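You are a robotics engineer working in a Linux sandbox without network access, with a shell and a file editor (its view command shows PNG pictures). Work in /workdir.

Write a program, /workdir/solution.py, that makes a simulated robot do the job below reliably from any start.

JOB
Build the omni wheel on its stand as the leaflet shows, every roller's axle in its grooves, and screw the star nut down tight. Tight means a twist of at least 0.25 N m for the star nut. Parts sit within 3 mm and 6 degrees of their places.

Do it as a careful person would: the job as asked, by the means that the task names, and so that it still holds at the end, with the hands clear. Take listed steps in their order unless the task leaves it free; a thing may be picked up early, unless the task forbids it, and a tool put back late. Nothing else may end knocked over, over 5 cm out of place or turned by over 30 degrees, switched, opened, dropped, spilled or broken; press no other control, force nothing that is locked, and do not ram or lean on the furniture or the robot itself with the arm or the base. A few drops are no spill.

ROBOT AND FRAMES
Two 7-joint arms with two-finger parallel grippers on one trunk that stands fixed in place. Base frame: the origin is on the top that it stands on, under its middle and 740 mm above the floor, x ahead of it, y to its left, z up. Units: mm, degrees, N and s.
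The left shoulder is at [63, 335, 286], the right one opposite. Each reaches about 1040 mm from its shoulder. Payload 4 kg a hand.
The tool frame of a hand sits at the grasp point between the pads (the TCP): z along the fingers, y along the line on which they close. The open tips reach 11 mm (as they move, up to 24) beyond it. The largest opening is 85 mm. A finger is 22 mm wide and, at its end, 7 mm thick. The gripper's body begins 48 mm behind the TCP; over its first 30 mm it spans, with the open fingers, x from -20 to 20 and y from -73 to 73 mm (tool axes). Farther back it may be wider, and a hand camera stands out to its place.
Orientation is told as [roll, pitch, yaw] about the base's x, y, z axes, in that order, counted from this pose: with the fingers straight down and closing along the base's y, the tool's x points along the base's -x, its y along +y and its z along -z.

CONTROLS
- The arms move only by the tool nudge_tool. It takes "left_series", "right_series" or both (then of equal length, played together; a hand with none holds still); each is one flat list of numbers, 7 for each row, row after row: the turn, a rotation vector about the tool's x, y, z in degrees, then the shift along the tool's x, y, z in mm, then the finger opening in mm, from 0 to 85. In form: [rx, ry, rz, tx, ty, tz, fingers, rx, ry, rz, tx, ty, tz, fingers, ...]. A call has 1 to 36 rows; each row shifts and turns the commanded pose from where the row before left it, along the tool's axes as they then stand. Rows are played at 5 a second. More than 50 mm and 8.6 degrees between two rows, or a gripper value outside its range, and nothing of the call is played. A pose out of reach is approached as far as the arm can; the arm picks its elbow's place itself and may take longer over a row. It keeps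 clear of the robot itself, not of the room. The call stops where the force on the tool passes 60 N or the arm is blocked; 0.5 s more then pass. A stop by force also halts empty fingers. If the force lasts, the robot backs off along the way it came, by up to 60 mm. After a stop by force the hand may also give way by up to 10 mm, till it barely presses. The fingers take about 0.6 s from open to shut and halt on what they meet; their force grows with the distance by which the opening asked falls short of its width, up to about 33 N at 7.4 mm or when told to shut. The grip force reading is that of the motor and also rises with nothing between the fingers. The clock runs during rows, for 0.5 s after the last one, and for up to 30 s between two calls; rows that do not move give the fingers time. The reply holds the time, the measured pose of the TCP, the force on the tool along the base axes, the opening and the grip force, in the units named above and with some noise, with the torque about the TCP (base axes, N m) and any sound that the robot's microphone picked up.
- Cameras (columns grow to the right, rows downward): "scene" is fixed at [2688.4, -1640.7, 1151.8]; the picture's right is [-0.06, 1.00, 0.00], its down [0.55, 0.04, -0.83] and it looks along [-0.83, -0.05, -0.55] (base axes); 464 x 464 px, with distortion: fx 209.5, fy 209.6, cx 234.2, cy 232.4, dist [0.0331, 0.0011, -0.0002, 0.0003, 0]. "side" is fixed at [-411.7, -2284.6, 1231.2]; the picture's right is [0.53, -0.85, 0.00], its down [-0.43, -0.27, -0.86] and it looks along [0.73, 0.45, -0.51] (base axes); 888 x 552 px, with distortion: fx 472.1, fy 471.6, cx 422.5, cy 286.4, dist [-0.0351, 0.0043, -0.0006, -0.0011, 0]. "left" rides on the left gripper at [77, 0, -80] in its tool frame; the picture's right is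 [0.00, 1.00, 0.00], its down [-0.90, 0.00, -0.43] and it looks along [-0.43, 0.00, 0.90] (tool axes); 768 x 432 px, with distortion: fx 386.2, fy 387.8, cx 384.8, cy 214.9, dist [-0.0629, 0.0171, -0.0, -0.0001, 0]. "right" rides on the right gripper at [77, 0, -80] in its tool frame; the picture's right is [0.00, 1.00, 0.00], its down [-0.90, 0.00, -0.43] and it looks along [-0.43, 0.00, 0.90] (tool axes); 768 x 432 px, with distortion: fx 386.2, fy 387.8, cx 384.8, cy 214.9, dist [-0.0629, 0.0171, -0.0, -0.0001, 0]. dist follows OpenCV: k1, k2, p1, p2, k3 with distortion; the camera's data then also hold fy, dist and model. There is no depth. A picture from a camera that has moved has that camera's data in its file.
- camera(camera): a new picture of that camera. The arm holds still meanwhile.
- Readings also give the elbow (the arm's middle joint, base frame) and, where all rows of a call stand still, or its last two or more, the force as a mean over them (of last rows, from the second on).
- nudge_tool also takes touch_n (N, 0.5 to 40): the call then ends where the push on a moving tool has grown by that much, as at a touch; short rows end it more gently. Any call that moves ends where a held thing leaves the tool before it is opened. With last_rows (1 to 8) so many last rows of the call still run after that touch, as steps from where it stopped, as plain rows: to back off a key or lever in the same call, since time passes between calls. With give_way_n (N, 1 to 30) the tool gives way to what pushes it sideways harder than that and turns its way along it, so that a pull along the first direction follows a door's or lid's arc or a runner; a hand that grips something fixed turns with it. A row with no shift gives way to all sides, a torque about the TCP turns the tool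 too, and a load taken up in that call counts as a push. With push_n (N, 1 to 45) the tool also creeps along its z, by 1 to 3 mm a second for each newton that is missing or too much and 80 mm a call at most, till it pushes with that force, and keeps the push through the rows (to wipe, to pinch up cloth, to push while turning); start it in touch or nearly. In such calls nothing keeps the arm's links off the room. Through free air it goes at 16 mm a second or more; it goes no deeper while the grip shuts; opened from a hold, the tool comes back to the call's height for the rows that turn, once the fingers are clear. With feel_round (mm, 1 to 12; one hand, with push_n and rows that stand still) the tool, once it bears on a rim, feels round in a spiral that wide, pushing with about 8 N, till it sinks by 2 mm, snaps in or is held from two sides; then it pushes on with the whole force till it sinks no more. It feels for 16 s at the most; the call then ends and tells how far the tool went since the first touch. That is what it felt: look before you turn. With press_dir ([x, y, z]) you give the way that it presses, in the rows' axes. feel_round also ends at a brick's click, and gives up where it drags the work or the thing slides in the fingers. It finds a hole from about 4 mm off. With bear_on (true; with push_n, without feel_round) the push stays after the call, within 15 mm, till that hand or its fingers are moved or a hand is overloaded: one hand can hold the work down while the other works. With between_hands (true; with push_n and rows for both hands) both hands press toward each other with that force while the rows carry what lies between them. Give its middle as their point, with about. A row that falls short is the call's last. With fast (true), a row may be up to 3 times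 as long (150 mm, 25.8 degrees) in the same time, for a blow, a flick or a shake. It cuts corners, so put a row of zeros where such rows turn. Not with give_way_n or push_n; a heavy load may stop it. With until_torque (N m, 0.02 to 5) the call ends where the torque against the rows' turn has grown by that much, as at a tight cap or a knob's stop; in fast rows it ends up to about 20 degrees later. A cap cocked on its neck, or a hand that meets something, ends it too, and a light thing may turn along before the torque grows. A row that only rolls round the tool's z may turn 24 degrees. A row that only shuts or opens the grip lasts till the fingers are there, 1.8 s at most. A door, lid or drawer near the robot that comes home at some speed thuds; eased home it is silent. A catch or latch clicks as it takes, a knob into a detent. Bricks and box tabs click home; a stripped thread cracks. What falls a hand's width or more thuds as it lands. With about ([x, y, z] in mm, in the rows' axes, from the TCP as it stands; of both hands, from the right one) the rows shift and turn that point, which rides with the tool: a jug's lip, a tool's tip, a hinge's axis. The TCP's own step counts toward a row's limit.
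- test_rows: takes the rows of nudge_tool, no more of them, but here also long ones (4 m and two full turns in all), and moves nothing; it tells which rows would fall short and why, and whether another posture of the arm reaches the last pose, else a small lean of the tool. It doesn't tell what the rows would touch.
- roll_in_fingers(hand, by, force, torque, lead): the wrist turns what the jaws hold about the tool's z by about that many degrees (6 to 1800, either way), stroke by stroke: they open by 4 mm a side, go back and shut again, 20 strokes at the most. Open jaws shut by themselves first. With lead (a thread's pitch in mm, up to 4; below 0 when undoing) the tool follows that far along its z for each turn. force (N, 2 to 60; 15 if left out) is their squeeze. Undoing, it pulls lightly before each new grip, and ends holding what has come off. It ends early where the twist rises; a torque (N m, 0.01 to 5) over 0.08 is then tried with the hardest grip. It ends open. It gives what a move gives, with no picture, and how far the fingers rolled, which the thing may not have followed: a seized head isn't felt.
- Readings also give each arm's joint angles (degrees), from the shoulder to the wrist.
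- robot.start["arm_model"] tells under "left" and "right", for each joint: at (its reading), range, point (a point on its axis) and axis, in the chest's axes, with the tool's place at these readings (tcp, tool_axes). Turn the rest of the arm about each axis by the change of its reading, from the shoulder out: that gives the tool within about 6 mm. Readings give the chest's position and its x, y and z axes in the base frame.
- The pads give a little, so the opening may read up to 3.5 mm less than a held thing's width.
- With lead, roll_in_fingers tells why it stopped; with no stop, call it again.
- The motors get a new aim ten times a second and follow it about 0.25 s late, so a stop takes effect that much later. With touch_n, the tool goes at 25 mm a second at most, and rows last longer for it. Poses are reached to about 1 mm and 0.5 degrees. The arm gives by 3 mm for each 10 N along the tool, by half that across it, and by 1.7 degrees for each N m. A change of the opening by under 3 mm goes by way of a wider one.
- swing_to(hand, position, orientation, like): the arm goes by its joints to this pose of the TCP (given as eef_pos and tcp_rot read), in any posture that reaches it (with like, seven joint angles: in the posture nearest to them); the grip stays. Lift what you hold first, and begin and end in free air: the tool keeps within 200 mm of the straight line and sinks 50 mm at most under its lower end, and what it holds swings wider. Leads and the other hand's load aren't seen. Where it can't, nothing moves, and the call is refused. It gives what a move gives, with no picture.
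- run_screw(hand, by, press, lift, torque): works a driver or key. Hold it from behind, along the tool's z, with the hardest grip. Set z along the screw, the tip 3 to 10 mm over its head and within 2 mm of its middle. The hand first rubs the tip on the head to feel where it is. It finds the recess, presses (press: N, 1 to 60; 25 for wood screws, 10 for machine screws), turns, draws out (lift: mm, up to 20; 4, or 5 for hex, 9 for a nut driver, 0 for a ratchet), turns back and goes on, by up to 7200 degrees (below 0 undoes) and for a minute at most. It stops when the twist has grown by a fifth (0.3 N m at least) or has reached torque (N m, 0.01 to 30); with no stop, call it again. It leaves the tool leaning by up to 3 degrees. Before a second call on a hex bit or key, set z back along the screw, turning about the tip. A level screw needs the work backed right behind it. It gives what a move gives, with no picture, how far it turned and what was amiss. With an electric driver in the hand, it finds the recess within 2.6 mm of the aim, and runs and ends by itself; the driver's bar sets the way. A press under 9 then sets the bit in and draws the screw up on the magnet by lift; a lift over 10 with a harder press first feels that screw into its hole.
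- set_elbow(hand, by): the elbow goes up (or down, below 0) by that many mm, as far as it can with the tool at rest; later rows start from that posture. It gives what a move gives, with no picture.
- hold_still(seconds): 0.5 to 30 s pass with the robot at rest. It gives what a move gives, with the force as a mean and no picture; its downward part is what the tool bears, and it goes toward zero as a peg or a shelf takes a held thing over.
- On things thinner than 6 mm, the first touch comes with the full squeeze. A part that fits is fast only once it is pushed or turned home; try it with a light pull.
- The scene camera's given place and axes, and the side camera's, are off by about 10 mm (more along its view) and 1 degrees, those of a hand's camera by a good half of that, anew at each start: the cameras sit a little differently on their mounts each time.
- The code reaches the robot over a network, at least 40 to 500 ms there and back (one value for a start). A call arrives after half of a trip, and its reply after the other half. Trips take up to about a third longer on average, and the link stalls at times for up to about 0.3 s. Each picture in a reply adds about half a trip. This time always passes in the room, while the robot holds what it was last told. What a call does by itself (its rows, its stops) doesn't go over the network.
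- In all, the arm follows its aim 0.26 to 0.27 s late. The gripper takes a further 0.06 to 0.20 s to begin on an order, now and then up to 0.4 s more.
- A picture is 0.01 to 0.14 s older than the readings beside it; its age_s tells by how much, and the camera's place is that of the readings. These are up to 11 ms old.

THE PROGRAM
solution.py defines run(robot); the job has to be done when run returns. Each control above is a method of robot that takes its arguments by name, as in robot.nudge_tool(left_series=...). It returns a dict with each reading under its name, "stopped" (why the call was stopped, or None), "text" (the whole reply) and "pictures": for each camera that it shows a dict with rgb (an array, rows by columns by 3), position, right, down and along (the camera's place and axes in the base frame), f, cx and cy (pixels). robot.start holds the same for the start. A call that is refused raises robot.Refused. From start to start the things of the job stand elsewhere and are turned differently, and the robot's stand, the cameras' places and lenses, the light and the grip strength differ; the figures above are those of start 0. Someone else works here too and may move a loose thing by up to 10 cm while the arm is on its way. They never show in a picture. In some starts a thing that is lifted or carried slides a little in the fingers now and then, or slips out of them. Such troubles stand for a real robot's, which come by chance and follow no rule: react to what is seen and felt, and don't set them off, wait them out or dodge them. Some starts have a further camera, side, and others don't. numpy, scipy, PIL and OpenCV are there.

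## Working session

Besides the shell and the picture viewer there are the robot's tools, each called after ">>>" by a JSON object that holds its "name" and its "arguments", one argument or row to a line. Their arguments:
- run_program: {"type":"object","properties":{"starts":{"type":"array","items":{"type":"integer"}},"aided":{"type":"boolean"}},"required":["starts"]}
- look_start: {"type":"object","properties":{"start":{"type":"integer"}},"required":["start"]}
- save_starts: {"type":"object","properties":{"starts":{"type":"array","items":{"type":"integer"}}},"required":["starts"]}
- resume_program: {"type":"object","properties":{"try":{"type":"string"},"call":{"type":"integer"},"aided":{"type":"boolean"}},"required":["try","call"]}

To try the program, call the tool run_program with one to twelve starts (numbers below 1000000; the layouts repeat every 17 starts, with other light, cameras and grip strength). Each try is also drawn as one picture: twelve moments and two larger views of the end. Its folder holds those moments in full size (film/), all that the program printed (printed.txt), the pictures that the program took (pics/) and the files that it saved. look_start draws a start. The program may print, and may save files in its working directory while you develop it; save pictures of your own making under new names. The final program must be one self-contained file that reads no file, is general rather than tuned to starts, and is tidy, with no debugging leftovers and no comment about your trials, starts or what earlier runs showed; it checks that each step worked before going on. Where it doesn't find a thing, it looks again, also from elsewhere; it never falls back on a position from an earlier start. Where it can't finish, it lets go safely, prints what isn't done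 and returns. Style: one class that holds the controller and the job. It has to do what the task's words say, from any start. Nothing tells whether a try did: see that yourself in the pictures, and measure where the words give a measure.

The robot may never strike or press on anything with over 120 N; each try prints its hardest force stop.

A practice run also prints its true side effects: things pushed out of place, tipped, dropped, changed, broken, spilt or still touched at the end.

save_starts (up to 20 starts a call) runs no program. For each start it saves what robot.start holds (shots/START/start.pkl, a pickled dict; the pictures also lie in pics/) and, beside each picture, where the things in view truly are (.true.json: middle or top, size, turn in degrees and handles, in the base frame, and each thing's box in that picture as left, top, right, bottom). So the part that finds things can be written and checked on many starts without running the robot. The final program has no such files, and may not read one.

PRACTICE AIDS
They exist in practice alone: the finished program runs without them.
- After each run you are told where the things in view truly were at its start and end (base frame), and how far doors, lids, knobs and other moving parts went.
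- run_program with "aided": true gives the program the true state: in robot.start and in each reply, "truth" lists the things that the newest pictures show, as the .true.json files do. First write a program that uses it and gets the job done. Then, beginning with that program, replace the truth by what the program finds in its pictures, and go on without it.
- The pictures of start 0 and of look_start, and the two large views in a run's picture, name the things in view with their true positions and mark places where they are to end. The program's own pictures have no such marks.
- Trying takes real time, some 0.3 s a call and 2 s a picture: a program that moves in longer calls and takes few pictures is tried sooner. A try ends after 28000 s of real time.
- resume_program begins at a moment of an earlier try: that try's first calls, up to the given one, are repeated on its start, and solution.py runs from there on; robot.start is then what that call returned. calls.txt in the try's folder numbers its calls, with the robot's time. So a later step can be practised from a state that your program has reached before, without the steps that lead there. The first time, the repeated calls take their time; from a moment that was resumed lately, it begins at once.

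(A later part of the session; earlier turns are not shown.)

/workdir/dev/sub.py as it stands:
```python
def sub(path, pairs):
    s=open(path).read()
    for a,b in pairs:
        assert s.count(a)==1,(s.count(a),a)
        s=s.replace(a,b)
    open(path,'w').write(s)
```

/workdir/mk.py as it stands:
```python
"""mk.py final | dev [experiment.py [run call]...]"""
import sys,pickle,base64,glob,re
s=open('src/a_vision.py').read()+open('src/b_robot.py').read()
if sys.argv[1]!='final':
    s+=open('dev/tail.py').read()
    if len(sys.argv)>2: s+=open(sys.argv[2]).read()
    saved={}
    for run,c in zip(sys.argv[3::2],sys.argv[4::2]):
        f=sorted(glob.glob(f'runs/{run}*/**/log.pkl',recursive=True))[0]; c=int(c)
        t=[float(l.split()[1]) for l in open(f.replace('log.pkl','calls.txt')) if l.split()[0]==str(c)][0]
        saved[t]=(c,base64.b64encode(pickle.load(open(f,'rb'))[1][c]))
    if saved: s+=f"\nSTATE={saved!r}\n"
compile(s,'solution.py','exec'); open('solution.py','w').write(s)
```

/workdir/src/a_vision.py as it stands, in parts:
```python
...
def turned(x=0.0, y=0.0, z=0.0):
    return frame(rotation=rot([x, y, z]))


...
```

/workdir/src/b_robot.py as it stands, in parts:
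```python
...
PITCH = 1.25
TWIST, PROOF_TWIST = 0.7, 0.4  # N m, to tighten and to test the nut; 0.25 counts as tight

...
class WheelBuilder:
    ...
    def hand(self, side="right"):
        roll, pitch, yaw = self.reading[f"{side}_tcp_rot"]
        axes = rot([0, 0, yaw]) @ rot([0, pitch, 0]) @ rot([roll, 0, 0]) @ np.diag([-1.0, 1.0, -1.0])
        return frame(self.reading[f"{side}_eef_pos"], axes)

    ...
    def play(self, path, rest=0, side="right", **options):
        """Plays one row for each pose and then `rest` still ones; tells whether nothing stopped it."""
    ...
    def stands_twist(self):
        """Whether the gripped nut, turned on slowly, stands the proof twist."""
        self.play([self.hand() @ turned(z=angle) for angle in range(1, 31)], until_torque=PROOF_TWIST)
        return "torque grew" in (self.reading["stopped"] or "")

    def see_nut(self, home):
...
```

View /workdir/runs/032_start99/film.png

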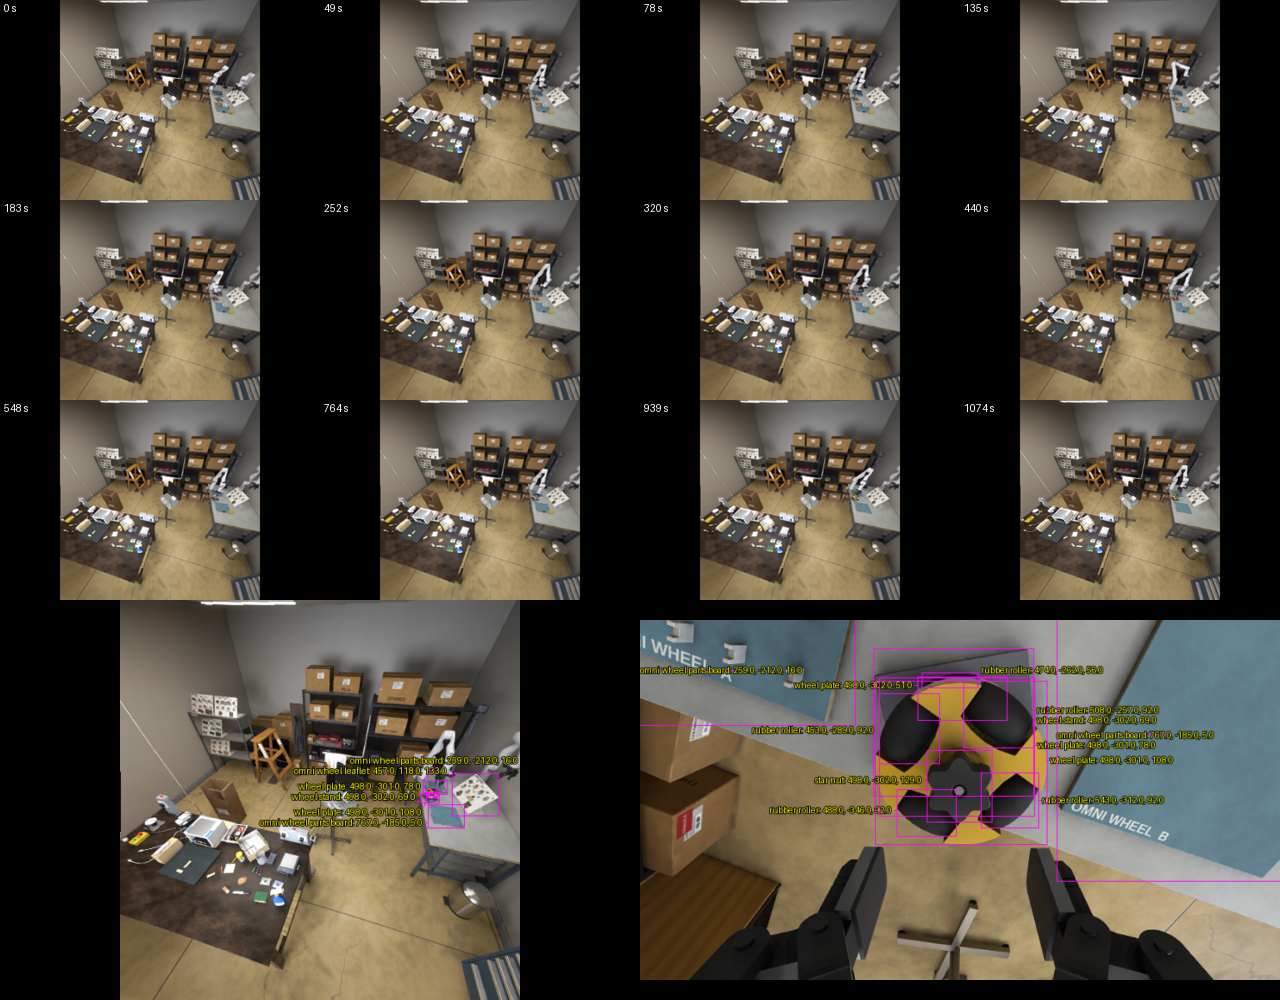

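```bash
cd /workdir && grep -n -m12 -E 'fit stand|^  [0-9]+ (swing|nudge)' $(find runs/032_start99 -name log.txt) | cut -c1-200; grep -n 'fit stand' $(find runs/032_start99 -name log.txt) | cut -c1-120 | sed -n '1,40p'; cat dev/e8.py; tail -8 $(find runs/032_start98 -name log.txt) | cut -c1-200
```

```text
1:  1 nudge1  t0.9 [489.3, -491.2, 304.6] [0.0, 0.0, 0.0] F[-0.9, 0.6, 0.2] M[0.0, 0.01, -0.01] w85.2 q[10, 25, 47, 82, -18, 81, -142]  
2:  2 swing0  t3.7 [489.3, -491.1, 304.7] [0.0, 0.0, 0.0] F[0.7, 0.0, 0.1] M[0.0, -0.03, 0.01] w85.2 q[10, 25, 47, 82, -18, 81, -142]  
4:  3 swing0  t10.4 [528.0, -199.1, 336.4] [-0.1, 24.9, -180.0] F[-0.1, -0.5, -0.1] M[0.0, 0.0, -0.01] w85.2 q[24, 8, 4, 98, 10, 51, -25]  
5:  4 nudge4  t11.9 [529.0, -199.3, 335.3] [-0.1, 24.9, 180.0] F[0.1, 0.7, 0.3] M[-0.04, 0.02, 0.03] w85.2 q[24, 8, 4, 98, 10, 51, -25]  
7:    fit stand [ 501.8 -208.4    4.3] h29.7 t1.1 d[ 1.3 -1.2  4.3][-0.9  0.6  0.6] s0.90
8:    fit stand [ 502.3 -208.    -1.2] h29.5 t1.0 d[ 0.2 -0.1 -1.2][-0.8  0.6  0.4] s0.80
9:    fit stand [ 503.6 -206.5   -2.3] h29.7 t0.1 d[ 1.2 -1.3 -2.3][-0.  -0.1  0.6] s0.93
10:    fit stand [ 506.  -203.7    2.4] h29.4 t1.5 d[0.1 0.3 2.4][ 1.1 -0.9  0.3] s0.80
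11:    fit stand [ 506.4 -203.7   -3.9] h29.4 t1.5 d[ 0.5  0.1 -3.9][ 1.1 -1.   0.3] s0.80
12:    fit stand [ 506.5 -203.5  -11. ] h29.5 t0.9 d[ -2.1  -0.6 -11. ][ 0.6 -0.7  0.4] s0.73
13:    fit stand [ 508.9 -199.5   -5.2] h29.7 t0.7 d[ 1.1  0.  -5.2][-0.3  0.6  0.6] s0.58
14:  6 swing0  t15.7 [556.7, -116.1, 224.9] [-0.1, -0.1, 179.9] F[-0.6, -0.5, 0.0] M[0.0, -0.02, -0.02] w85.2 q[23, 35, -1, 73, 0, 72, -23]  
7:    fit stand [ 501.8 -208.4    4.3] h29.7 t1.1 d[ 1.3 -1.2  4.3][-0.9  0.6  0.6] s0.90
8:    fit stand [ 502.3 -208.    -1.2] h29.5 t1.0 d[ 0.2 -0.1 -1.2][-0.8  0.6  0.4] s0.80
9:    fit stand [ 503.6 -206.5   -2.3] h29.7 t0.1 d[ 1.2 -1.3 -2.3][-0.  -0.1  0.6] s0.93
10:    fit stand [ 506.  -203.7    2.4] h29.4 t1.5 d[0.1 0.3 2.4][ 1.1 -0.9  0.3] s0.80
11:    fit stand [ 506.4 -203.7   -3.9] h29.4 t1.5 d[ 0.5  0.1 -3.9][ 1.1 -1.   0.3] s0.80
12:    fit stand [ 506.5 -203.5  -11. ] h29.5 t0.9 d[ -2.1  -0.6 -11. ][ 0.6 -0.7  0.4] s0.73
13:    fit stand [ 508.9 -199.5   -5.2] h29.7 t0.7 d[ 1.1  0.  -5.2][-0.3  0.6  0.6] s0.58
17:    fit stand [ 499.3 -208.3   -1.5] h30.4 t0.2 d[-4.7  0.6  0.8][-0.   0.4  0.7] s0.84 mount [ -0.5   2.3 -10.8] [-0
18:    fit stand [ 496.8 -208.6   -1.2] h30.5 t0.4 d[-2.3  1.   0.3][0.  0.2 0.1] s0.88 mount [ -0.5   4.4 -10.3] [-0.27
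22:    fit stand [ 496.1 -208.9   -0.2] h30.2 t0.5 d[-0.8  0.1  0.9][ 0.   0.1 -0.3] s0.87 mount [-0.6  2.6 -9.8] [-0.63
23:    fit stand [ 495.8 -209.    -0.1] h30.2 t0.6 d[-0.3  0.1  0.1][0.  0.1 0. ] s0.87 mount [-0.6  2.7 -9.8] [-0.65, 0
27:    fit stand [ 497.1 -205.6   -0. ] h30.2 t0.5 d[2.9 2.2 0.1][-0.  -0.1 -0. ] s0.07 mount [ -3.8   2.2 -10.4] [-0.54
28:    fit stand [ 499.3 -205.6    0.2] h30.2 t0.4 d[ 1.8 -1.1  0.2][-0.1 -0.2  0. ] s0.09 mount [ -3.7   1.5 -11.4] [-0
33:    fit stand [ 500.8 -204.     0.1] h30.1 t0.2 d[ 2.2  0.7 -0. ][-0.  -0.2 -0.1] s0.05 mount [ -5.2   1.  -12.1] [-0
34:    fit stand [ 501.2 -204.     0.4] h30.1 t0.2 d[ 0.3 -0.2  0.3][-0.  -0.1 -0. ] s0.04 mount [ -5.2   1.4 -12.5] [-0
39:    fit stand [ 502.1 -200.     0.5] h30.1 t0.2 d[2.8 3.  0.1][-0.  -0.1  0. ] s0.08 mount [ -8.8   1.2 -12.9] [0.02,
40:    fit stand [ 502.2 -199.2    0.5] h30.2 t0.3 d[ 0.5  0.6 -0. ][-0.1  0.   0. ] s0.08 mount [ -9.9   1.1 -12.9] [0.
45:    fit stand [ 502.8 -199.5   -1. ] h30.0 t0.2 d[ 0.3 -0.5 -1.4][ 0.2  0.2 -0.1] s0.07 mount [ -9.3  -1.6 -12. ] [-0
46:    fit stand [ 502.4 -199.3   -1.9] h30.1 t0.4 d[-0.2  0.4 -1. ][0.1 0.2 0. ] s0.08 mount [ -9.4  -2.7 -10.9] [-0.41
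51:    fit stand [ 549.3 -271.3   -0.8] h4.3 t0.4 d[ 1.2 -1.4 -0.8][-0.4  0.  -0.5] s0.31
52:    fit stand [ 552.5 -272.2    0.8] h3.9 t0.1 d[ 0.3 -2.2  0.8][ 0.  -0.1 -1. ] s0.31
53:    fit stand [ 554.8 -272.1   -0.1] h3.9 t0.1 d[ 0.6 -2.1 -0.1][ 0.1 -0.  -1. ] s0.32
54:    fit stand [ 557.3 -271.1   -0.1] h7.5 t0.1 d[-0.9 -1.  -0.1][0.1 0.  0.2] s0.30
55:    fit stand [ 558.9 -270.6   -0. ] h8.5 t0.0 d[-1.4 -2.4 -0. ][ 0.  -0.   1.2] s0.26
56:    fit stand [ 563.7 -271.4   -0.2] h11.5 t0.1 d[-0.5 -1.4 -0.2][0.1 0.  1.8] s0.31
57:    fit stand [ 565.2 -259.7    0.7] h3.7 t0.1 d[-0.9 -1.6  0.7][-0.1 -0.1 -1.1] s0.34
61:    fit stand [ 520.5 -278.3   -3.7] h30.8 t0.1 d[-4.2 -0.3 -3.7][0.  0.1 1.7] s0.42
62:    fit stand [ 504.9 -281.8    0.3] h30.9 t0.2 d[-6.3 -0.6  0.3][-0.  -0.2 -0.6] s0.66
63:    fit stand [ 501.6 -282.5   -4. ] h31.1 t0.5 d[-5.   0.4 -4. ][ 0.5  0.2 -2.8] s0.64
67:    fit stand [ 499.9 -291.9    1. ] h29.9 t0.2 d[-9.5 -6.1  0.7][ 0.1  0.3 -1. ] s0.57 mount [-2.6 -0.6  5.9] [0.05,
68:    fit stand [ 503.6 -294.7    0.9] h30.0 t0.3 d[ 1.9 -4.3 -0.1][-0.   0.1  0.1] s0.75 mount [-3.4 -5.2 -4.9] [-0.02
72:    fit stand [ 502.7 -297.8    1.1] h31.2 t0.4 d[-2.3 -2.2  0.2][-0.2  0.1  1.2] s0.63 mount [ -4.4  -6.9 -14.7] [-0
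73:    fit stand [ 500.5 -295.9   -0.4] h31.1 t0.2 d[-0.9  2.8 -1.6][ 0.3 -0.4 -0.1] s0.82 mount [ -4.   -2.7 -13.1] [-0
77:    fit stand [ 497.9 -301.4   -0.9] h31.2 t0.3 d[-5.1 -3.3 -0.5][0.  0.2 0.1] s0.79 mount [  1.   -2.  -11.2] [-0.47
78:    fit stand [ 497.9 -301.4   -1.1] h31.2 t0.3 d[-0.   0.  -0.2][ 0.  0. -0.] s0.79 mount [  1.1  -2.2 -11.1] [-0.49
83:    fit stand [ 498.  -301.4   -1.8] h31.1 t0.3 d[ 0.1 -0.  -0.7][ 0.1 -0.  -0.1] s0.79 mount [  1.3  -2.9 -10.4] [-0
84:    fit stand [ 498.  -301.4   -2. ] h31.1 t0.4 d[-0.   0.  -0.3][ 0.  0. -0.] s0.79 mount [  1.4  -3.2 -10.2] [-0.57
89:    fit stand [ 498.1 -301.2   -0.5] h31.1 t0.3 d[0.2 0.1 1.6][-0.  -0.1  0. ] s0.76 mount [  1.2  -1.1 -11.7] [-0.32
90:    fit stand [ 498.1 -301.2   -0.3] h31.1 t0.3 d[ 0.  -0.   0.2][-0. -0.  0.] s0.77 mount [  1.1  -0.9 -11.9] [-0.31
95:    fit stand [ 497.9 -301.2   -0.2] h31.2 t0.3 d[-0.1  0.   0. ][-0.   0.   0.1] s0.76 mount [  1.3  -1.2 -11.7] [-0
def main(b):
    _t = WheelBuilder.stands_twist
    def stands_twist(self):
        r = _t(self); say('stands', r)
        for k in range(8):
            self.play([self.hand() @ turned(z=1.5)], rest=3)
        return r
    WheelBuilder.stands_twist = stands_twist
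    b.tighten_nut(); b.free_hand()
  385 nudge1 {'touch_n': 6} t971.3 [506.4, -213.6, 148.2] [0.2, -0.1, -30.1] F[0.8, -0.8, 0.5] M[0.02, 0.0, -0.02] w58.2 q[14, 30, -1, 97, 1, 52, 135]  
  386 nudge2  t972.5 [506.6, -213.6, 145.8] [-0.2, 0.2, -30.1] F[-0.9, 0.1, -0.5] M[-0.01, -0.02, -0.02] w58.2 q[14, 31, -1, 97, 1, 52, 135]  
  387 nudge3  t974.1 [506.3, -214.0, 145.9] [-0.2, 0.1, -30.2] F[-3.4, -2.6, 0.3] M[0.16, -0.45, -0.3] w39.8 q[14, 31, -1, 97, 1, 52, 135]  
  388 nudge30 {'until_torque': 0.4} t975.3 [506.3, -214.0, 145.8] [-0.3, 0.2, -30.5] F[-2.1, -1.9, 1.1] M[-0.12, -0.3, -0.41] w39.8 q[14, 31, -1, 97, 1, 53, 134] stopped in row 3 (right hand): the tor
let_go [60] at call 388
  389 nudge3  t977.3 [506.3, -214.0, 145.7] [-0.3, 0.2, -30.4] F[-0.1, -0.1, 0.4] M[0.0, 0.0, 0.01] w59.6 q[14, 31, -1, 97, 1, 53, 134]  
  390 nudge6  t979.3 [507.0, -212.4, 230.7] [-0.3, 0.2, -30.4] F[-0.4, 0.9, 0.1] M[0.03, 0.02, 0.03] w59.6 q[13, 25, -2, 89, 1, 66, 134]  
free_hand [] at call 390
```

```bash
cd /workdir && cp src/b_robot.py dev/b_robot_v7.py && sed -n 14,27p $(find runs/032_start99 -name log.txt) | cut -c1-130 | grep -v fit; python3 - <<'E'
import sys; sys.path.insert(0,'dev')
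from sub import sub
sub('src/b_robot.py',[
("TWIST, PROOF_TWIST = 0.7, 0.4 ", "TWIST, PROOF_TWIST = 0.7, 0.35 "),
('''        """Whether the gripped nut, turned on slowly, stands the proof twist."""
        self.play([self.hand() @ turned(z=angle) for angle in range(1, 31)], until_torque=PROOF_TWIST)
        return "torque grew" in (self.reading["stopped"] or "")
''','''        """Whether the gripped nut, turned on in small steps, stands the proof twist."""
        for _ in range(8):
            self.play([self.hand() @ turned(z=1.2)], rest=3)
            if self.reading["right_moment"][2] > PROOF_TWIST:
                return True
        return False
'''),
])
E
python3 mk.py dev; sed -n '328,336p' $(find runs/032_start87 -name calls.txt) | cut -c1-200
```

```text
  6 swing0  t15.7 [556.7, -116.1, 224.9] [-0.1, -0.1, 179.9] F[-0.6, -0.5, 0.0] M[0.0, -0.02, -0.02] w85.2 q[23, 35, -1, 73, 0, 72
  7 nudge4  t17.2 [556.4, -115.3, 218.9] [-0.2, 0.0, 179.9] F[-1.1, -0.2, 0.4] M[0.0, -0.01, -0.04] w85.2 q[23, 35, -1, 74, 0, 71,
  8 camera 
  9 swing0  t19.6 [556.2, -296.3, 224.8] [-0.1, 0.1, 180.0] F[-0.8, 0.6, -0.4] M[0.06, -0.02, 0.03] w85.2 q[4, 29, 0, 83, 0, 68, -
  10 nudge4  t21.0 [555.9, -295.7, 219.2] [0.0, 0.1, 180.0] F[0.8, -0.2, 0.0] M[0.01, 0.0, -0.03] w85.2 q[4, 30, 0, 83, 0, 67, -4]
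  11 camera 
  12 swing0  t27.7 [571.6, -267.2, 225.1] [-0.1, 0.0, 79.9] F[1.3, -0.4, -0.3] M[-0.01, 0.01, 0.0] w85.2 q[8, 32, 2, 79, -1, 70, -
  13 nudge4  t29.1 [571.4, -267.0, 203.2] [-0.1, 0.0, 80.0] F[0.0, -0.1, -0.1] M[0.02, -0.03, 0.0] w85.2 q[8, 33, 2, 81, -1, 66, -
  14 camera 
328 622.2 s nudge_tool
329 623.6 s nudge_tool
330 624.8 s nudge_tool
331 626.0 s nudge_tool
332 627.9 s nudge_tool
333 629.3 s nudge_tool
334 630.7 s nudge_tool
335 631.9 s nudge_tool
336 635.1 s swing_to
```

>>> {"name": "run_program", "arguments": {
  "starts": [100,101,102,103,104,105,106,107,108,109,110,111]
}}

```text
start 100: the program ran to its end; ended at 1049 s after 466 calls; force stops 0; side effects: none; picture: runs/033_start100/film.png
truly, at the start (base frame, mm): wheel stand middle [510.0, -138.0, 69.0], turned 0.0 degrees; rubber roller middle [237.0, -105.0, 29.0], turned -15.0 degrees; rubber roller middle [222.0, -163.0, 29.0], turned -15.0 degrees; rubber roller middle [206.0, -220.0, 29.0], turned -15.0 degrees; rubber roller middle [190.0, -278.0, 29.0], turned -15.0 degrees; rubber roller middle [336.0, -132.0, 29.0], turned -15.0 degrees; rubber roller middle [320.0, -190.0, 29.0], turned -15.0 degrees; rubber roller middle [304.0, -248.0, 29.0], turned -15.0 degrees; rubber roller middle [288.0, -305.0, 29.0], turned -15.0 degrees; wheel plate middle [691.0, -301.0, 19.0], turned 73.0 degrees; wheel plate middle [694.0, -122.0, 28.0], turned -7.0 degrees; wheel plate middle [883.0, -135.0, 22.0], turned 38.0 degrees; star nut middle [532.0, -264.0, 10.0], turned -167.0 degrees; omni wheel leaflet middle [495.0, 97.0, 133.0], turned -4.0 degrees; omni wheel parts board middle [768.0, -198.0, 5.0], turned -1.0 degrees; omni wheel parts board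 middle [263.0, -204.0, 16.0], turned -15.0 degrees
truly, at the end (base frame, mm): wheel stand middle [510.0, -138.0, 69.0], turned 0.0 degrees; rubber roller middle [477.0, -105.0, 92.0], turned -135.0 degrees; rubber roller middle [478.0, -170.0, 92.0], turned -45.0 degrees; rubber roller middle [543.0, -170.0, 92.0], turned 45.0 degrees; rubber roller middle [542.0, -105.0, 92.0], turned 135.0 degrees; rubber roller middle [465.0, -138.0, 56.0], turned 90.0 degrees; rubber roller middle [510.0, -184.0, 56.0], turned 0.0 degrees; rubber roller middle [510.0, -92.0, 56.0], turned 180.0 degrees; rubber roller middle [556.0, -138.0, 56.0], turned 90.0 degrees; wheel plate middle [510.0, -138.0, 51.0], turned 90.0 degrees; wheel plate middle [510.0, -137.0, 78.0], turned 0.0 degrees; wheel plate middle [510.0, -137.0, 108.0], turned 90.0 degrees; star nut middle [510.0, -138.0, 129.0], turned 169.0 degrees; omni wheel leaflet middle [495.0, 97.0, 133.0], turned -4.0 degrees; omni wheel parts board middle [261.0, -204.0, 16.0], turned -15.0 degrees; omni wheel parts board middle [768.0, -198.0, 5.0], turned -1.0 degrees
calls 466 real 1434 cpu 24

start 101: the program ran to its end; ended at 869 s after 393 calls; force stops 0; side effects: none; picture: runs/033_start101/film.png
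truly, at the start (base frame, mm): wheel stand middle [517.0, -185.0, 69.0], turned 162.0 degrees; rubber roller middle [201.0, -143.0, 29.0], turned 15.0 degrees; rubber roller middle [216.0, -201.0, 29.0], turned 15.0 degrees; rubber roller middle [231.0, -259.0, 29.0], turned 15.0 degrees; rubber roller middle [246.0, -317.0, 29.0], turned 15.0 degrees; rubber roller middle [299.0, -117.0, 29.0], turned 15.0 degrees; rubber roller middle [315.0, -175.0, 29.0], turned 15.0 degrees; rubber roller middle [330.0, -233.0, 29.0], turned 15.0 degrees; rubber roller middle [345.0, -291.0, 29.0], turned 15.0 degrees; wheel plate middle [721.0, -334.0, 19.0], turned -96.0 degrees; wheel plate middle [710.0, -127.0, 28.0], turned -10.0 degrees; wheel plate middle [894.0, -140.0, 22.0], turned -89.0 degrees; star nut middle [837.0, -377.0, 10.0], turned 120.0 degrees; omni wheel leaflet middle [535.0, 121.0, 133.0], turned -3.0 degrees; omni wheel parts board middle [780.0, -207.0, 5.0], turned -4.0 degrees
truly, at the end (base frame, mm): wheel stand middle [517.0, -185.0, 69.0], turned 162.0 degrees; rubber roller middle [496.0, -144.0, 92.0], turned -152.0 degrees; rubber roller middle [477.0, -207.0, 92.0], turned -62.0 degrees; rubber roller middle [558.0, -164.0, 92.0], turned 118.0 degrees; rubber roller middle [538.0, -226.0, 92.0], turned -152.0 degrees; rubber roller middle [473.0, -172.0, 56.0], turned -107.0 degrees; rubber roller middle [504.0, -229.0, 56.0], turned -17.0 degrees; rubber roller middle [561.0, -199.0, 56.0], turned 73.0 degrees; rubber roller middle [530.0, -141.0, 56.0], turned -17.0 degrees; wheel plate middle [517.0, -185.0, 51.0], turned -107.0 degrees; wheel plate middle [517.0, -185.0, 78.0], turned -17.0 degrees; wheel plate middle [517.0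, -185.0, 108.0], turned -17.0 degrees; star nut middle [517.0, -185.0, 129.0], turned 150.0 degrees; omni wheel leaflet middle [535.0, 121.0, 133.0], turned -3.0 degrees; omni wheel parts board middle [272.0, -217.0, 16.0], turned 15.0 degrees; omni wheel parts board middle [780.0, -206.0, 5.0], turned -4.0 degrees
calls 393 real 1139 cpu 19

start 102: the program ran to its end; ended at 853 s after 389 calls; force stops 0; side effects: none; picture: runs/033_start102/film.png
truly, at the start (base frame, mm): wheel stand middle [510.0, -138.0, 69.0], turned 0.0 degrees; rubber roller middle [204.0, -125.0, 29.0], turned -1.0 degrees; rubber roller middle [202.0, -185.0, 29.0], turned -1.0 degrees; rubber roller middle [201.0, -245.0, 29.0], turned -1.0 degrees; rubber roller middle [200.0, -305.0, 29.0], turned -1.0 degrees; rubber roller middle [306.0, -128.0, 29.0], turned -1.0 degrees; rubber roller middle [304.0, -188.0, 29.0], turned -1.0 degrees; rubber roller middle [303.0, -248.0, 29.0], turned -1.0 degrees; rubber roller middle [302.0, -308.0, 29.0], turned -1.0 degrees; wheel plate middle [667.0, -272.0, 19.0], turned -21.0 degrees; wheel plate middle [704.0, -122.0, 28.0], turned -8.0 degrees; wheel plate middle [888.0, -227.0, 22.0], turned -23.0 degrees; star nut middle [516.0, -298.0, 10.0], turned 107.0 degrees; omni wheel leaflet middle [452.0, 105.0, 133.0], turned 9.0 degrees; omni wheel parts board middle [776.0, -200.0, 5.0], turned -2.0 degrees; omni wheel parts board middle [253.0, -216.0, 16.0], turned -1.0 degrees
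truly, at the end (base frame, mm): wheel stand middle [510.0, -138.0, 69.0], turned 0.0 degrees; rubber roller middle [510.0, -184.0, 56.0], turned 0.0 degrees; rubber roller middle [543.0, -106.0, 92.0], turned 135.0 degrees; rubber roller middle [478.0, -171.0, 92.0], turned -45.0 degrees; rubber roller middle [542.0, -171.0, 92.0], turned 45.0 degrees; rubber roller middle [510.0, -93.0, 56.0], turned 180.0 degrees; rubber roller middle [556.0, -139.0, 56.0], turned 90.0 degrees; rubber roller middle [464.0, -139.0, 56.0], turned -91.0 degrees; rubber roller middle [477.0, -105.0, 92.0], turned -135.0 degrees; wheel plate middle [510.0, -138.0, 51.0], turned 0.0 degrees; wheel plate middle [510.0, -138.0, 78.0], turned 0.0 degrees; wheel plate middle [510.0, -138.0, 108.0], turned -90.0 degrees; star nut middle [510.0, -138.0, 129.0], turned 74.0 degrees; omni wheel leaflet middle [452.0, 105.0, 133.0], turned 9.0 degrees; omni wheel parts board middle [252.0, -216.0, 16.0], turned -1.0 degrees; omni wheel parts board middle [776.0, -200.0, 5.0], turned -2.0 degrees
truly, parts that move: brown mailer left inner wall turns from 90 (shut) to 0 (open) degrees: 0 at the start, 0 to 0 on the way, 0 at the end
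calls 389 real 1195 cpu 19

start 103: the program ran to its end; ended at 1046 s after 386 calls; force stops 0; side effects: none; picture: runs/033_start103/film.png
truly, at the start (base frame, mm): wheel stand middle [513.0, -94.0, 69.0], turned -164.0 degrees; rubber roller middle [210.0, -123.0, 29.0], turned -4.0 degrees; rubber roller middle [206.0, -183.0, 29.0], turned -4.0 degrees; rubber roller middle [202.0, -243.0, 29.0], turned -4.0 degrees; rubber roller middle [199.0, -303.0, 29.0], turned -4.0 degrees; rubber roller middle [312.0, -129.0, 29.0], turned -4.0 degrees; rubber roller middle [308.0, -189.0, 29.0], turned -4.0 degrees; rubber roller middle [304.0, -249.0, 29.0], turned -4.0 degrees; rubber roller middle [301.0, -309.0, 29.0], turned -4.0 degrees; wheel plate middle [492.0, -312.0, 9.0], turned 25.0 degrees; wheel plate middle [679.0, -307.0, 28.0], turned -39.0 degrees; wheel plate middle [891.0, -242.0, 22.0], turned -115.0 degrees; star nut middle [702.0, -29.0, 14.0], turned -91.0 degrees; omni wheel leaflet middle [436.0, 124.0, 133.0], turned 5.0 degrees; omni wheel parts board middle [255.0, -215.0, 16.0], turned -4.0 degrees; omni wheel parts board middle [770.0, -188.0, 5.0], turned 0.0 degrees
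truly, at the end (base frame, mm): wheel stand middle [513.0, -94.0, 69.0], turned -164.0 degrees; rubber roller middle [526.0, -137.0, 56.0], turned 16.0 degrees; rubber roller middle [535.0, -53.0, 92.0], turned 151.0 degrees; rubber roller middle [490.0, -134.0, 92.0], turned -29.0 degrees; rubber roller middle [554.0, -116.0, 92.0], turned 61.0 degrees; rubber roller middle [469.0, -106.0, 56.0], turned -74.0 degrees; rubber roller middle [500.0, -50.0, 56.0], turned -164.0 degrees; rubber roller middle [557.0, -80.0, 56.0], turned 106.0 degrees; rubber roller middle [473.0, -71.0, 92.0], turned -119.0 degrees; wheel plate middle [513.0, -94.0, 51.0], turned 16.0 degrees; wheel plate middle [513.0, -94.0, 78.0], turned 16.0 degrees; wheel plate middle [512.0, -94.0, 108.0], turned -164.0 degrees; star nut middle [513.0, -94.0, 129.0], turned -92.0 degrees; omni wheel leaflet middle [436.0, 124.0, 133.0], turned 5.0 degrees; omni wheel parts board middle [770.0, -188.0, 5.0], turned 0.0 degrees; omni wheel parts board middle [254.0, -215.0, 16.0], turned -3.0 degrees
calls 386 real 1263 cpu 19

start 104: the program ran to its end; ended at 1282 s after 715 calls; force stops 0; side effects: none; picture: runs/033_start104/film.png
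truly, at the start (base frame, mm): wheel stand middle [523.0, -105.0, 69.0], turned 3.0 degrees; rubber roller middle [193.0, -118.0, 29.0], turned 2.0 degrees; rubber roller middle [195.0, -178.0, 29.0], turned 2.0 degrees; rubber roller middle [198.0, -238.0, 29.0], turned 2.0 degrees; rubber roller middle [200.0, -298.0, 29.0], turned 2.0 degrees; rubber roller middle [295.0, -114.0, 29.0], turned 2.0 degrees; rubber roller middle [297.0, -174.0, 29.0], turned 2.0 degrees; rubber roller middle [300.0, -234.0, 29.0], turned 2.0 degrees; rubber roller middle [302.0, -294.0, 29.0], turned 2.0 degrees; wheel plate middle [490.0, -274.0, 9.0], turned -146.0 degrees; wheel plate middle [689.0, -136.0, 28.0], turned -8.0 degrees; wheel plate middle [865.0, -330.0, 22.0], turned -85.0 degrees; star nut middle [643.0, -324.0, 20.0], turned 48.0 degrees; omni wheel leaflet middle [526.0, 132.0, 133.0], turned -14.0 degrees; omni wheel parts board middle [247.0, -205.0, 16.0], turned 2.0 degrees; omni wheel parts board middle [762.0, -213.0, 5.0], turned -2.0 degrees
truly, at the end (base frame, mm): wheel stand middle [523.0, -105.0, 69.0], turned 3.0 degrees; rubber roller middle [489.0, -74.0, 92.0], turned 48.0 degrees; rubber roller middle [476.0, -108.0, 56.0], turned -87.0 degrees; rubber roller middle [492.0, -140.0, 92.0], turned -42.0 degrees; rubber roller middle [556.0, -135.0, 92.0], turned 48.0 degrees; rubber roller middle [553.0, -71.0, 92.0], turned 138.0 degrees; rubber roller middle [568.0, -103.0, 56.0], turned 93.0 degrees; rubber roller middle [520.0, -59.0, 56.0], turned -177.0 degrees; rubber roller middle [524.0, -151.0, 56.0], turned 3.0 degrees; wheel plate middle [522.0, -106.0, 51.0], turned -177.0 degrees; wheel plate middle [522.0, -105.0, 78.0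], turned 3.0 degrees; wheel plate middle [522.0, -106.0, 108.0], turned -87.0 degrees; star nut middle [489.0, -276.0, 10.0], turned -146.0 degrees; omni wheel leaflet middle [526.0, 132.0, 133.0], turned -14.0 degrees; omni wheel parts board middle [246.0, -205.0, 16.0], turned 2.0 degrees
truly, parts that move: brown mailer left lid wing turns from 90 (shut) to 0 (open) degrees: 0 at the start, 0 to 0 on the way, 0 at the end; brown mailer left front ear turns from 90 (shut) to 0 (open) degrees: -0 at the start, -0 to -0 on the way, -0 at the end; brown mailer left inner wall turns from 90 (shut) to 0 (open) degrees: 0 at the start, 0 to 0 on the way, 0 at the end
Stopped because the star nut does not go into its place. Not done: putting the star nut on, tightening the star nut.
calls 715 real 1191 cpu 68

start 105: the program ran to its end; ended at 998 s after 397 calls; force stops 0; side effects: none; picture: runs/033_start105/film.png
truly, at the start (base frame, mm): wheel stand middle [493.0, -291.0, 69.0], turned -161.0 degrees; rubber roller middle [203.0, -127.0, 29.0], turned 5.0 degrees; rubber roller middle [208.0, -187.0, 29.0], turned 5.0 degrees; rubber roller middle [213.0, -246.0, 29.0], turned 5.0 degrees; rubber roller middle [218.0, -306.0, 29.0], turned 5.0 degrees; rubber roller middle [304.0, -118.0, 29.0], turned 5.0 degrees; rubber roller middle [310.0, -178.0, 29.0], turned 5.0 degrees; rubber roller middle [315.0, -237.0, 29.0], turned 5.0 degrees; rubber roller middle [320.0, -297.0, 29.0], turned 5.0 degrees; wheel plate middle [681.0, -292.0, 19.0], turned -169.0 degrees; wheel plate middle [648.0, -116.0, 28.0], turned 174.0 degrees; wheel plate middle [820.0, -101.0, 22.0], turned 102.0 degrees; star nut middle [900.0, -251.0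, 20.0], turned 125.0 degrees; omni wheel leaflet middle [462.0, 89.0, 133.0], turned 4.0 degrees; omni wheel parts board middle [261.0, -211.0, 16.0], turned 5.0 degrees
truly, at the end (base frame, mm): wheel stand middle [493.0, -291.0, 69.0], turned -161.0 degrees; rubber roller middle [449.0, -305.0, 56.0], turned -72.0 degrees; rubber roller middle [452.0, -269.0, 92.0], turned -117.0 degrees; rubber roller middle [473.0, -331.0, 92.0], turned -27.0 degrees; rubber roller middle [534.0, -311.0, 92.0], turned 63.0 degrees; rubber roller middle [515.0, -250.0, 92.0], turned 153.0 degrees; rubber roller middle [537.0, -276.0, 56.0], turned 108.0 degrees; rubber roller middle [479.0, -248.0, 56.0], turned -162.0 degrees; rubber roller middle [508.0, -335.0, 56.0], turned 18.0 degrees; wheel plate middle [493.0, -291.0, 51.0], turned -162.0 degrees; wheel plate middle [493.0, -291.0, 78.0], turned -162.0 degrees; wheel plate middle [494.0, -291.0, 108.0], turned 108.0 degrees; star nut middle [493.0, -291.0, 129.0], turned 39.0 degrees; omni wheel parts board middle [263.0, -212.0, 16.0], turned 5.0 degrees; omni wheel leaflet middle [462.0, 89.0, 133.0], turned 4.0 degrees; omni wheel parts board middle [776.0, -212.0, 5.0], turned 6.0 degrees
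truly, parts that move: brown mailer left lid wing turns from 90 (shut) to 0 (open) degrees: 0 at the start, 0 to 0 on the way, 0 at the end; brown mailer left front ear turns from 90 (shut) to 0 (open) degrees: -0 at the start, -0 to -0 on the way, -0 at the end
calls 397 real 1293 cpu 19

start 106: the program ran to its end; ended at 954 s after 450 calls; force stops 0; side effects: none; picture: runs/033_start106/film.png
truly, at the start (base frame, mm): wheel stand middle [491.0, -139.0, 69.0], turned 0.0 degrees; rubber roller middle [208.0, -93.0, 29.0], turned -1.0 degrees; rubber roller middle [207.0, -153.0, 29.0], turned -1.0 degrees; rubber roller middle [205.0, -213.0, 29.0], turned -1.0 degrees; rubber roller middle [204.0, -273.0, 29.0], turned -1.0 degrees; rubber roller middle [310.0, -96.0, 29.0], turned -1.0 degrees; rubber roller middle [309.0, -156.0, 29.0], turned -1.0 degrees; rubber roller middle [307.0, -216.0, 29.0], turned -1.0 degrees; rubber roller middle [306.0, -276.0, 29.0], turned -1.0 degrees; wheel plate middle [677.0, -313.0, 19.0], turned 101.0 degrees; wheel plate middle [739.0, -121.0, 28.0], turned -56.0 degrees; wheel plate middle [954.0, -123.0, 22.0], turned -165.0 degrees; star nut middle [973.0, -276.0, 12.0], turned 125.0 degrees; omni wheel leaflet middle [420.0, 119.0, 133.0], turned -10.0 degrees
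truly, at the end (base frame, mm): wheel stand middle [491.0, -139.0, 69.0], turned 0.0 degrees; rubber roller middle [458.0, -106.0, 92.0], turned -135.0 degrees; rubber roller middle [524.0, -107.0, 92.0], turned 136.0 degrees; rubber roller middle [458.0, -172.0, 92.0], turned -45.0 degrees; rubber roller middle [523.0, -172.0, 92.0], turned 46.0 degrees; rubber roller middle [492.0, -186.0, 56.0], turned -179.0 degrees; rubber roller middle [490.0, -93.0, 56.0], turned -179.0 degrees; rubber roller middle [537.0, -139.0, 56.0], turned 91.0 degrees; rubber roller middle [445.0, -140.0, 56.0], turned -89.0 degrees; wheel plate middle [491.0, -139.0, 51.0], turned 91.0 degrees; wheel plate middle [491.0, -139.0, 78.0], turned 0.0 degrees; wheel plate middle [491.0, -139.0, 108.0], turned -180.0 degrees; star nut middle [491.0, -139.0, 129.0], turned 21.0 degrees; omni wheel leaflet middle [420.0, 119.0, 133.0], turned -10.0 degrees; omni wheel parts board middle [258.0, -184.0, 16.0], turned -1.0 degrees; omni wheel parts board middle [814.0, -178.0, 5.0], turned -1.0 degrees
calls 450 real 1273 cpu 25

start 107: the program ran to its end; ended at 914 s after 429 calls; force stops 0; side effects: none; picture: runs/033_start107/film.png
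truly, at the start (base frame, mm): wheel stand middle [511.0, -254.0, 69.0], turned 163.0 degrees; rubber roller middle [188.0, -127.0, 29.0], turned 9.0 degrees; rubber roller middle [198.0, -186.0, 29.0], turned 9.0 degrees; rubber roller middle [207.0, -245.0, 29.0], turned 9.0 degrees; rubber roller middle [217.0, -304.0, 29.0], turned 9.0 degrees; rubber roller middle [289.0, -110.0, 29.0], turned 9.0 degrees; rubber roller middle [298.0, -169.0, 29.0], turned 9.0 degrees; rubber roller middle [308.0, -229.0, 29.0], turned 9.0 degrees; rubber roller middle [318.0, -288.0, 29.0], turned 9.0 degrees; wheel plate middle [689.0, -333.0, 19.0], turned 91.0 degrees; wheel plate middle [705.0, -124.0, 28.0], turned -5.0 degrees; wheel plate middle [883.0, -155.0, 22.0], turned 82.0 degrees; star nut middle [816.0, -20.0, 10.0], turned 50.0 degrees; omni wheel leaflet middle [518.0, 85.0, 133.0], turned 2.0 degrees; omni wheel parts board middle [781.0, -197.0, 5.0], turned 1.0 degrees
truly, at the end (base frame, mm): wheel stand middle [511.0, -254.0, 69.0], turned 163.0 degrees; rubber roller middle [490.0, -214.0, 92.0], turned -152.0 degrees; rubber roller middle [471.0, -276.0, 92.0], turned -62.0 degrees; rubber roller middle [534.0, -294.0, 92.0], turned 28.0 degrees; rubber roller middle [551.0, -233.0, 92.0], turned -62.0 degrees; rubber roller middle [555.0, -267.0, 56.0], turned 74.0 degrees; rubber roller middle [524.0, -211.0, 56.0], turned 164.0 degrees; rubber roller middle [467.0, -241.0, 56.0], turned -106.0 degrees; rubber roller middle [497.0, -299.0, 56.0], turned -16.0 degrees; wheel plate middle [511.0, -254.0, 51.0], turned 74.0 degrees; wheel plate middle [511.0, -254.0, 78.0], turned -17.0 degrees; wheel plate middle [511.0, -254.0, 108.0], turned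 -17.0 degrees; star nut middle [511.0, -254.0, 129.0], turned 30.0 degrees; omni wheel leaflet middle [518.0, 85.0, 133.0], turned 2.0 degrees; omni wheel parts board middle [251.0, -207.0, 16.0], turned 9.0 degrees; omni wheel parts board middle [781.0, -197.0, 5.0], turned 1.0 degrees
calls 429 real 1160 cpu 19

start 108: the program ran to its end; ended at 1150 s after 454 calls; force stops 0; side effects: none; picture: runs/033_start108/film.png
truly, at the start (base frame, mm): wheel stand middle [498.0, -121.0, 69.0], turned 164.0 degrees; rubber roller middle [192.0, -160.0, 29.0], turned 7.0 degrees; rubber roller middle [199.0, -220.0, 29.0], turned 7.0 degrees; rubber roller middle [206.0, -280.0, 29.0], turned 7.0 degrees; rubber roller middle [286.0, -89.0, 29.0], turned 7.0 degrees; rubber roller middle [293.0, -149.0, 29.0], turned 7.0 degrees; rubber roller middle [300.0, -208.0, 29.0], turned 7.0 degrees; rubber roller middle [307.0, -268.0, 29.0], turned 7.0 degrees; wheel plate middle [749.0, -325.0, 19.0], turned -114.0 degrees; wheel plate middle [719.0, -117.0, 28.0], turned -10.0 degrees; wheel plate middle [882.0, -62.0, 22.0], turned 78.0 degrees; star nut middle [539.0, -251.0, 10.0], turned 176.0 degrees; omni wheel leaflet middle [530.0, 153.0, 133.0], turned 18.0 degrees; omni wheel parts board middle [246.0, -184.0, 16.0], turned 7.0 degrees
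truly, at the end (base frame, mm): wheel stand middle [498.0, -121.0, 69.0], turned 164.0 degrees; rubber roller middle [477.0, -80.0, 92.0], turned -152.0 degrees; rubber roller middle [457.0, -142.0, 92.0], turned -62.0 degrees; rubber roller middle [521.0, -160.0, 92.0], turned 29.0 degrees; rubber roller middle [538.0, -98.0, 92.0], turned 119.0 degrees; rubber roller middle [543.0, -133.0, 56.0], turned -106.0 degrees; rubber roller middle [486.0, -165.0, 56.0], turned -16.0 degrees; rubber roller middle [511.0, -77.0, 56.0], turned 164.0 degrees; rubber roller middle [454.0, -108.0, 56.0], turned -106.0 degrees; wheel plate middle [499.0, -121.0, 51.0], turned -106.0 degrees; wheel plate middle [498.0, -120.0, 78.0], turned -17.0 degrees; wheel plate middle [498.0, -121.0, 108.0], turned 163.0 degrees; star nut middle [498.0, -121.0, 129.0], turned 149.0 degrees; omni wheel leaflet middle [530.0, 153.0, 133.0], turned 18.0 degrees; omni wheel parts board middle [246.0, -184.0, 16.0], turned 7.0 degrees; omni wheel parts board middle [789.0, -196.0, 5.0], turned -4.0 degrees
truly, parts that move: brown mailer left inner wall turns from 90 (shut) to 0 (open) degrees: 0 at the start, 0 to 0 on the way, 0 at the end; brown mailer left lid wing turns from 90 (shut) to 0 (open) degrees: 0 at the start, 0 to 0 on the way, 0 at the end
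calls 454 real 1543 cpu 22

start 109: the program ran to its end; ended at 865 s after 410 calls; force stops 0; side effects: none; picture: runs/033_start109/film.png
truly, at the start (base frame, mm): wheel stand middle [491.0, -84.0, 69.0], turned 176.0 degrees; rubber roller middle [230.0, -128.0, 29.0], turned -7.0 degrees; rubber roller middle [223.0, -188.0, 29.0], turned -7.0 degrees; rubber roller middle [215.0, -247.0, 29.0], turned -7.0 degrees; rubber roller middle [207.0, -307.0, 29.0], turned -7.0 degrees; rubber roller middle [331.0, -141.0, 29.0], turned -7.0 degrees; rubber roller middle [324.0, -201.0, 29.0], turned -7.0 degrees; rubber roller middle [316.0, -260.0, 29.0], turned -7.0 degrees; rubber roller middle [309.0, -320.0, 29.0], turned -7.0 degrees; wheel plate middle [505.0, -312.0, 9.0], turned -83.0 degrees; wheel plate middle [749.0, -89.0, 28.0], turned 17.0 degrees; wheel plate middle [704.0, -280.0, 22.0], turned 148.0 degrees; star nut middle [883.0, -288.0, 20.0], turned 36.0 degrees; omni wheel leaflet middle [470.0, 149.0, 133.0], turned 9.0 degrees; omni wheel parts board middle [269.0, -223.0, 16.0], turned -7.0 degrees; omni wheel parts board middle [780.0, -185.0, 5.0], turned -5.0 degrees
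truly, at the end (base frame, mm): wheel stand middle [491.0, -84.0, 69.0], turned 175.0 degrees; rubber roller middle [456.0, -115.0, 92.0], turned -49.0 degrees; rubber roller middle [461.0, -50.0, 92.0], turned -139.0 degrees; rubber roller middle [521.0, -120.0, 92.0], turned 41.0 degrees; rubber roller middle [526.0, -55.0, 92.0], turned 131.0 degrees; rubber roller middle [487.0, -130.0, 56.0], turned 175.0 degrees; rubber roller middle [494.0, -38.0, 56.0], turned 176.0 degrees; rubber roller middle [445.0, -80.0, 56.0], turned -94.0 degrees; rubber roller middle [537.0, -87.0, 56.0], turned 86.0 degrees; wheel plate middle [491.0, -84.0, 51.0], turned -94.0 degrees; wheel plate middle [491.0, -85.0, 78.0], turned -4.0 degrees; wheel plate middle [491.0, -84.0, 108.0], turned 176.0 degrees; star nut middle [491.0, -84.0, 129.0], turned 42.0 degrees; omni wheel leaflet middle [470.0, 149.0, 133.0], turned 9.0 degrees; omni wheel parts board middle [269.0, -223.0, 16.0], turned -8.0 degrees; omni wheel parts board middle [780.0, -185.0, 5.0], turned -5.0 degrees
truly, parts that move: brown mailer left inner wall turns from 90 (shut) to 0 (open) degrees: 0 at the start, 0 to 0 on the way, 0 at the end
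calls 410 real 1122 cpu 20

start 110: the program ran to its end; ended at 976 s after 394 calls; force stops 0; side effects: none; picture: runs/033_start110/film.png
truly, at the start (base frame, mm): wheel stand middle [499.0, -92.0, 69.0], turned 98.0 degrees; rubber roller middle [211.0, -135.0, 29.0], turned 1.0 degrees; rubber roller middle [212.0, -195.0, 29.0], turned 1.0 degrees; rubber roller middle [213.0, -255.0, 29.0], turned 1.0 degrees; rubber roller middle [214.0, -315.0, 29.0], turned 1.0 degrees; rubber roller middle [313.0, -133.0, 29.0], turned 1.0 degrees; rubber roller middle [314.0, -193.0, 29.0], turned 1.0 degrees; rubber roller middle [315.0, -253.0, 29.0], turned 1.0 degrees; rubber roller middle [316.0, -313.0, 29.0], turned 1.0 degrees; wheel plate middle [610.0, -296.0, 17.0], turned -85.0 degrees; wheel plate middle [745.0, -89.0, 28.0], turned 142.0 degrees; wheel plate middle [922.0, -85.0, 22.0], turned -79.0 degrees; star nut middle [751.0, -310.0, 20.0], turned -48.0 degrees; omni wheel leaflet middle [473.0, 137.0, 133.0], turned 3.0 degrees; omni wheel parts board middle [263.0, -223.0, 16.0], turned 1.0 degrees; omni wheel parts board middle [775.0, -177.0, 5.0], turned -2.0 degrees
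truly, at the end (base frame, mm): wheel stand middle [499.0, -92.0, 69.0], turned 98.0 degrees; rubber roller middle [525.0, -55.0, 92.0], turned 143.0 degrees; rubber roller middle [462.0, -64.0, 92.0], turned -127.0 degrees; rubber roller middle [471.0, -129.0, 92.0], turned -37.0 degrees; rubber roller middle [536.0, -120.0, 92.0], turned 53.0 degrees; rubber roller middle [506.0, -137.0, 56.0], turned 8.0 degrees; rubber roller middle [544.0, -84.0, 56.0], turned 99.0 degrees; rubber roller middle [492.0, -47.0, 56.0], turned -172.0 degrees; rubber roller middle [453.0, -99.0, 56.0], turned -82.0 degrees; wheel plate middle [499.0, -92.0, 51.0], turned -82.0 degrees; wheel plate middle [499.0, -92.0, 78.0], turned -172.0 degrees; wheel plate middle [499.0, -91.0, 108.0], turned -172.0 degrees; star nut middle [499.0, -92.0, 129.0], turned -96.0 degrees; omni wheel leaflet middle [473.0, 137.0, 133.0], turned 3.0 degrees; omni wheel parts board middle [262.0, -223.0, 16.0], turned 1.0 degrees; omni wheel parts board middle [775.0, -177.0, 5.0], turned -2.0 degrees
calls 393 real 1259 cpu 19

start 111: the program ran to its end; ended at 936 s after 412 calls; force stops 0; side effects: none; picture: runs/033_start111/film.png
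truly, at the start (base frame, mm): wheel stand middle [515.0, -91.0, 69.0], turned -73.0 degrees; rubber roller middle [196.0, -93.0, 29.0], turned 2.0 degrees; rubber roller middle [197.0, -153.0, 29.0], turned 2.0 degrees; rubber roller middle [199.0, -213.0, 29.0], turned 2.0 degrees; rubber roller middle [200.0, -273.0, 29.0], turned 2.0 degrees; rubber roller middle [298.0, -90.0, 29.0], turned 2.0 degrees; rubber roller middle [299.0, -150.0, 29.0], turned 2.0 degrees; rubber roller middle [301.0, -210.0, 29.0], turned 2.0 degrees; rubber roller middle [302.0, -270.0, 29.0], turned 2.0 degrees; wheel plate middle [711.0, -311.0, 19.0], turned 42.0 degrees; wheel plate middle [713.0, -131.0, 28.0], turned 4.0 degrees; wheel plate middle [855.0, -31.0, 22.0], turned -10.0 degrees; star nut middle [966.0, -211.0, 11.0], turned 35.0 degrees; omni wheel leaflet middle [554.0, 151.0, 133.0], turned 1.0 degrees; omni wheel parts board middle [249.0, -181.0, 16.0], turned 2.0 degrees
truly, at the end (base frame, mm): wheel stand middle [515.0, -91.0, 69.0], turned -73.0 degrees; rubber roller middle [476.0, -69.0, 92.0], turned -118.0 degrees; rubber roller middle [537.0, -50.0, 92.0], turned 152.0 degrees; rubber roller middle [494.0, -132.0, 92.0], turned -28.0 degrees; rubber roller middle [556.0, -112.0, 92.0], turned 62.0 degrees; rubber roller middle [530.0, -135.0, 56.0], turned -163.0 degrees; rubber roller middle [501.0, -47.0, 56.0], turned -163.0 degrees; rubber roller middle [559.0, -77.0, 56.0], turned 107.0 degrees; rubber roller middle [472.0, -104.0, 56.0], turned -73.0 degrees; wheel plate middle [516.0, -91.0, 51.0], turned 107.0 degrees; wheel plate middle [516.0, -91.0, 78.0], turned 17.0 degrees; wheel plate middle [516.0, -91.0, 108.0], turned -73.0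 degrees; star nut middle [515.0, -91.0, 129.0], turned -86.0 degrees; omni wheel leaflet middle [554.0, 151.0, 133.0], turned 1.0 degrees; omni wheel parts board middle [248.0, -181.0, 16.0], turned 1.0 degrees; omni wheel parts board middle [799.0, -192.0, 5.0], turned 10.0 degrees
truly, parts that move: brown mailer left inner wall turns from 90 (shut) to 0 (open) degrees: 0 at the start, 0 to 0 on the way, 0 at the end
calls 410 real 1244 cpu 19
```

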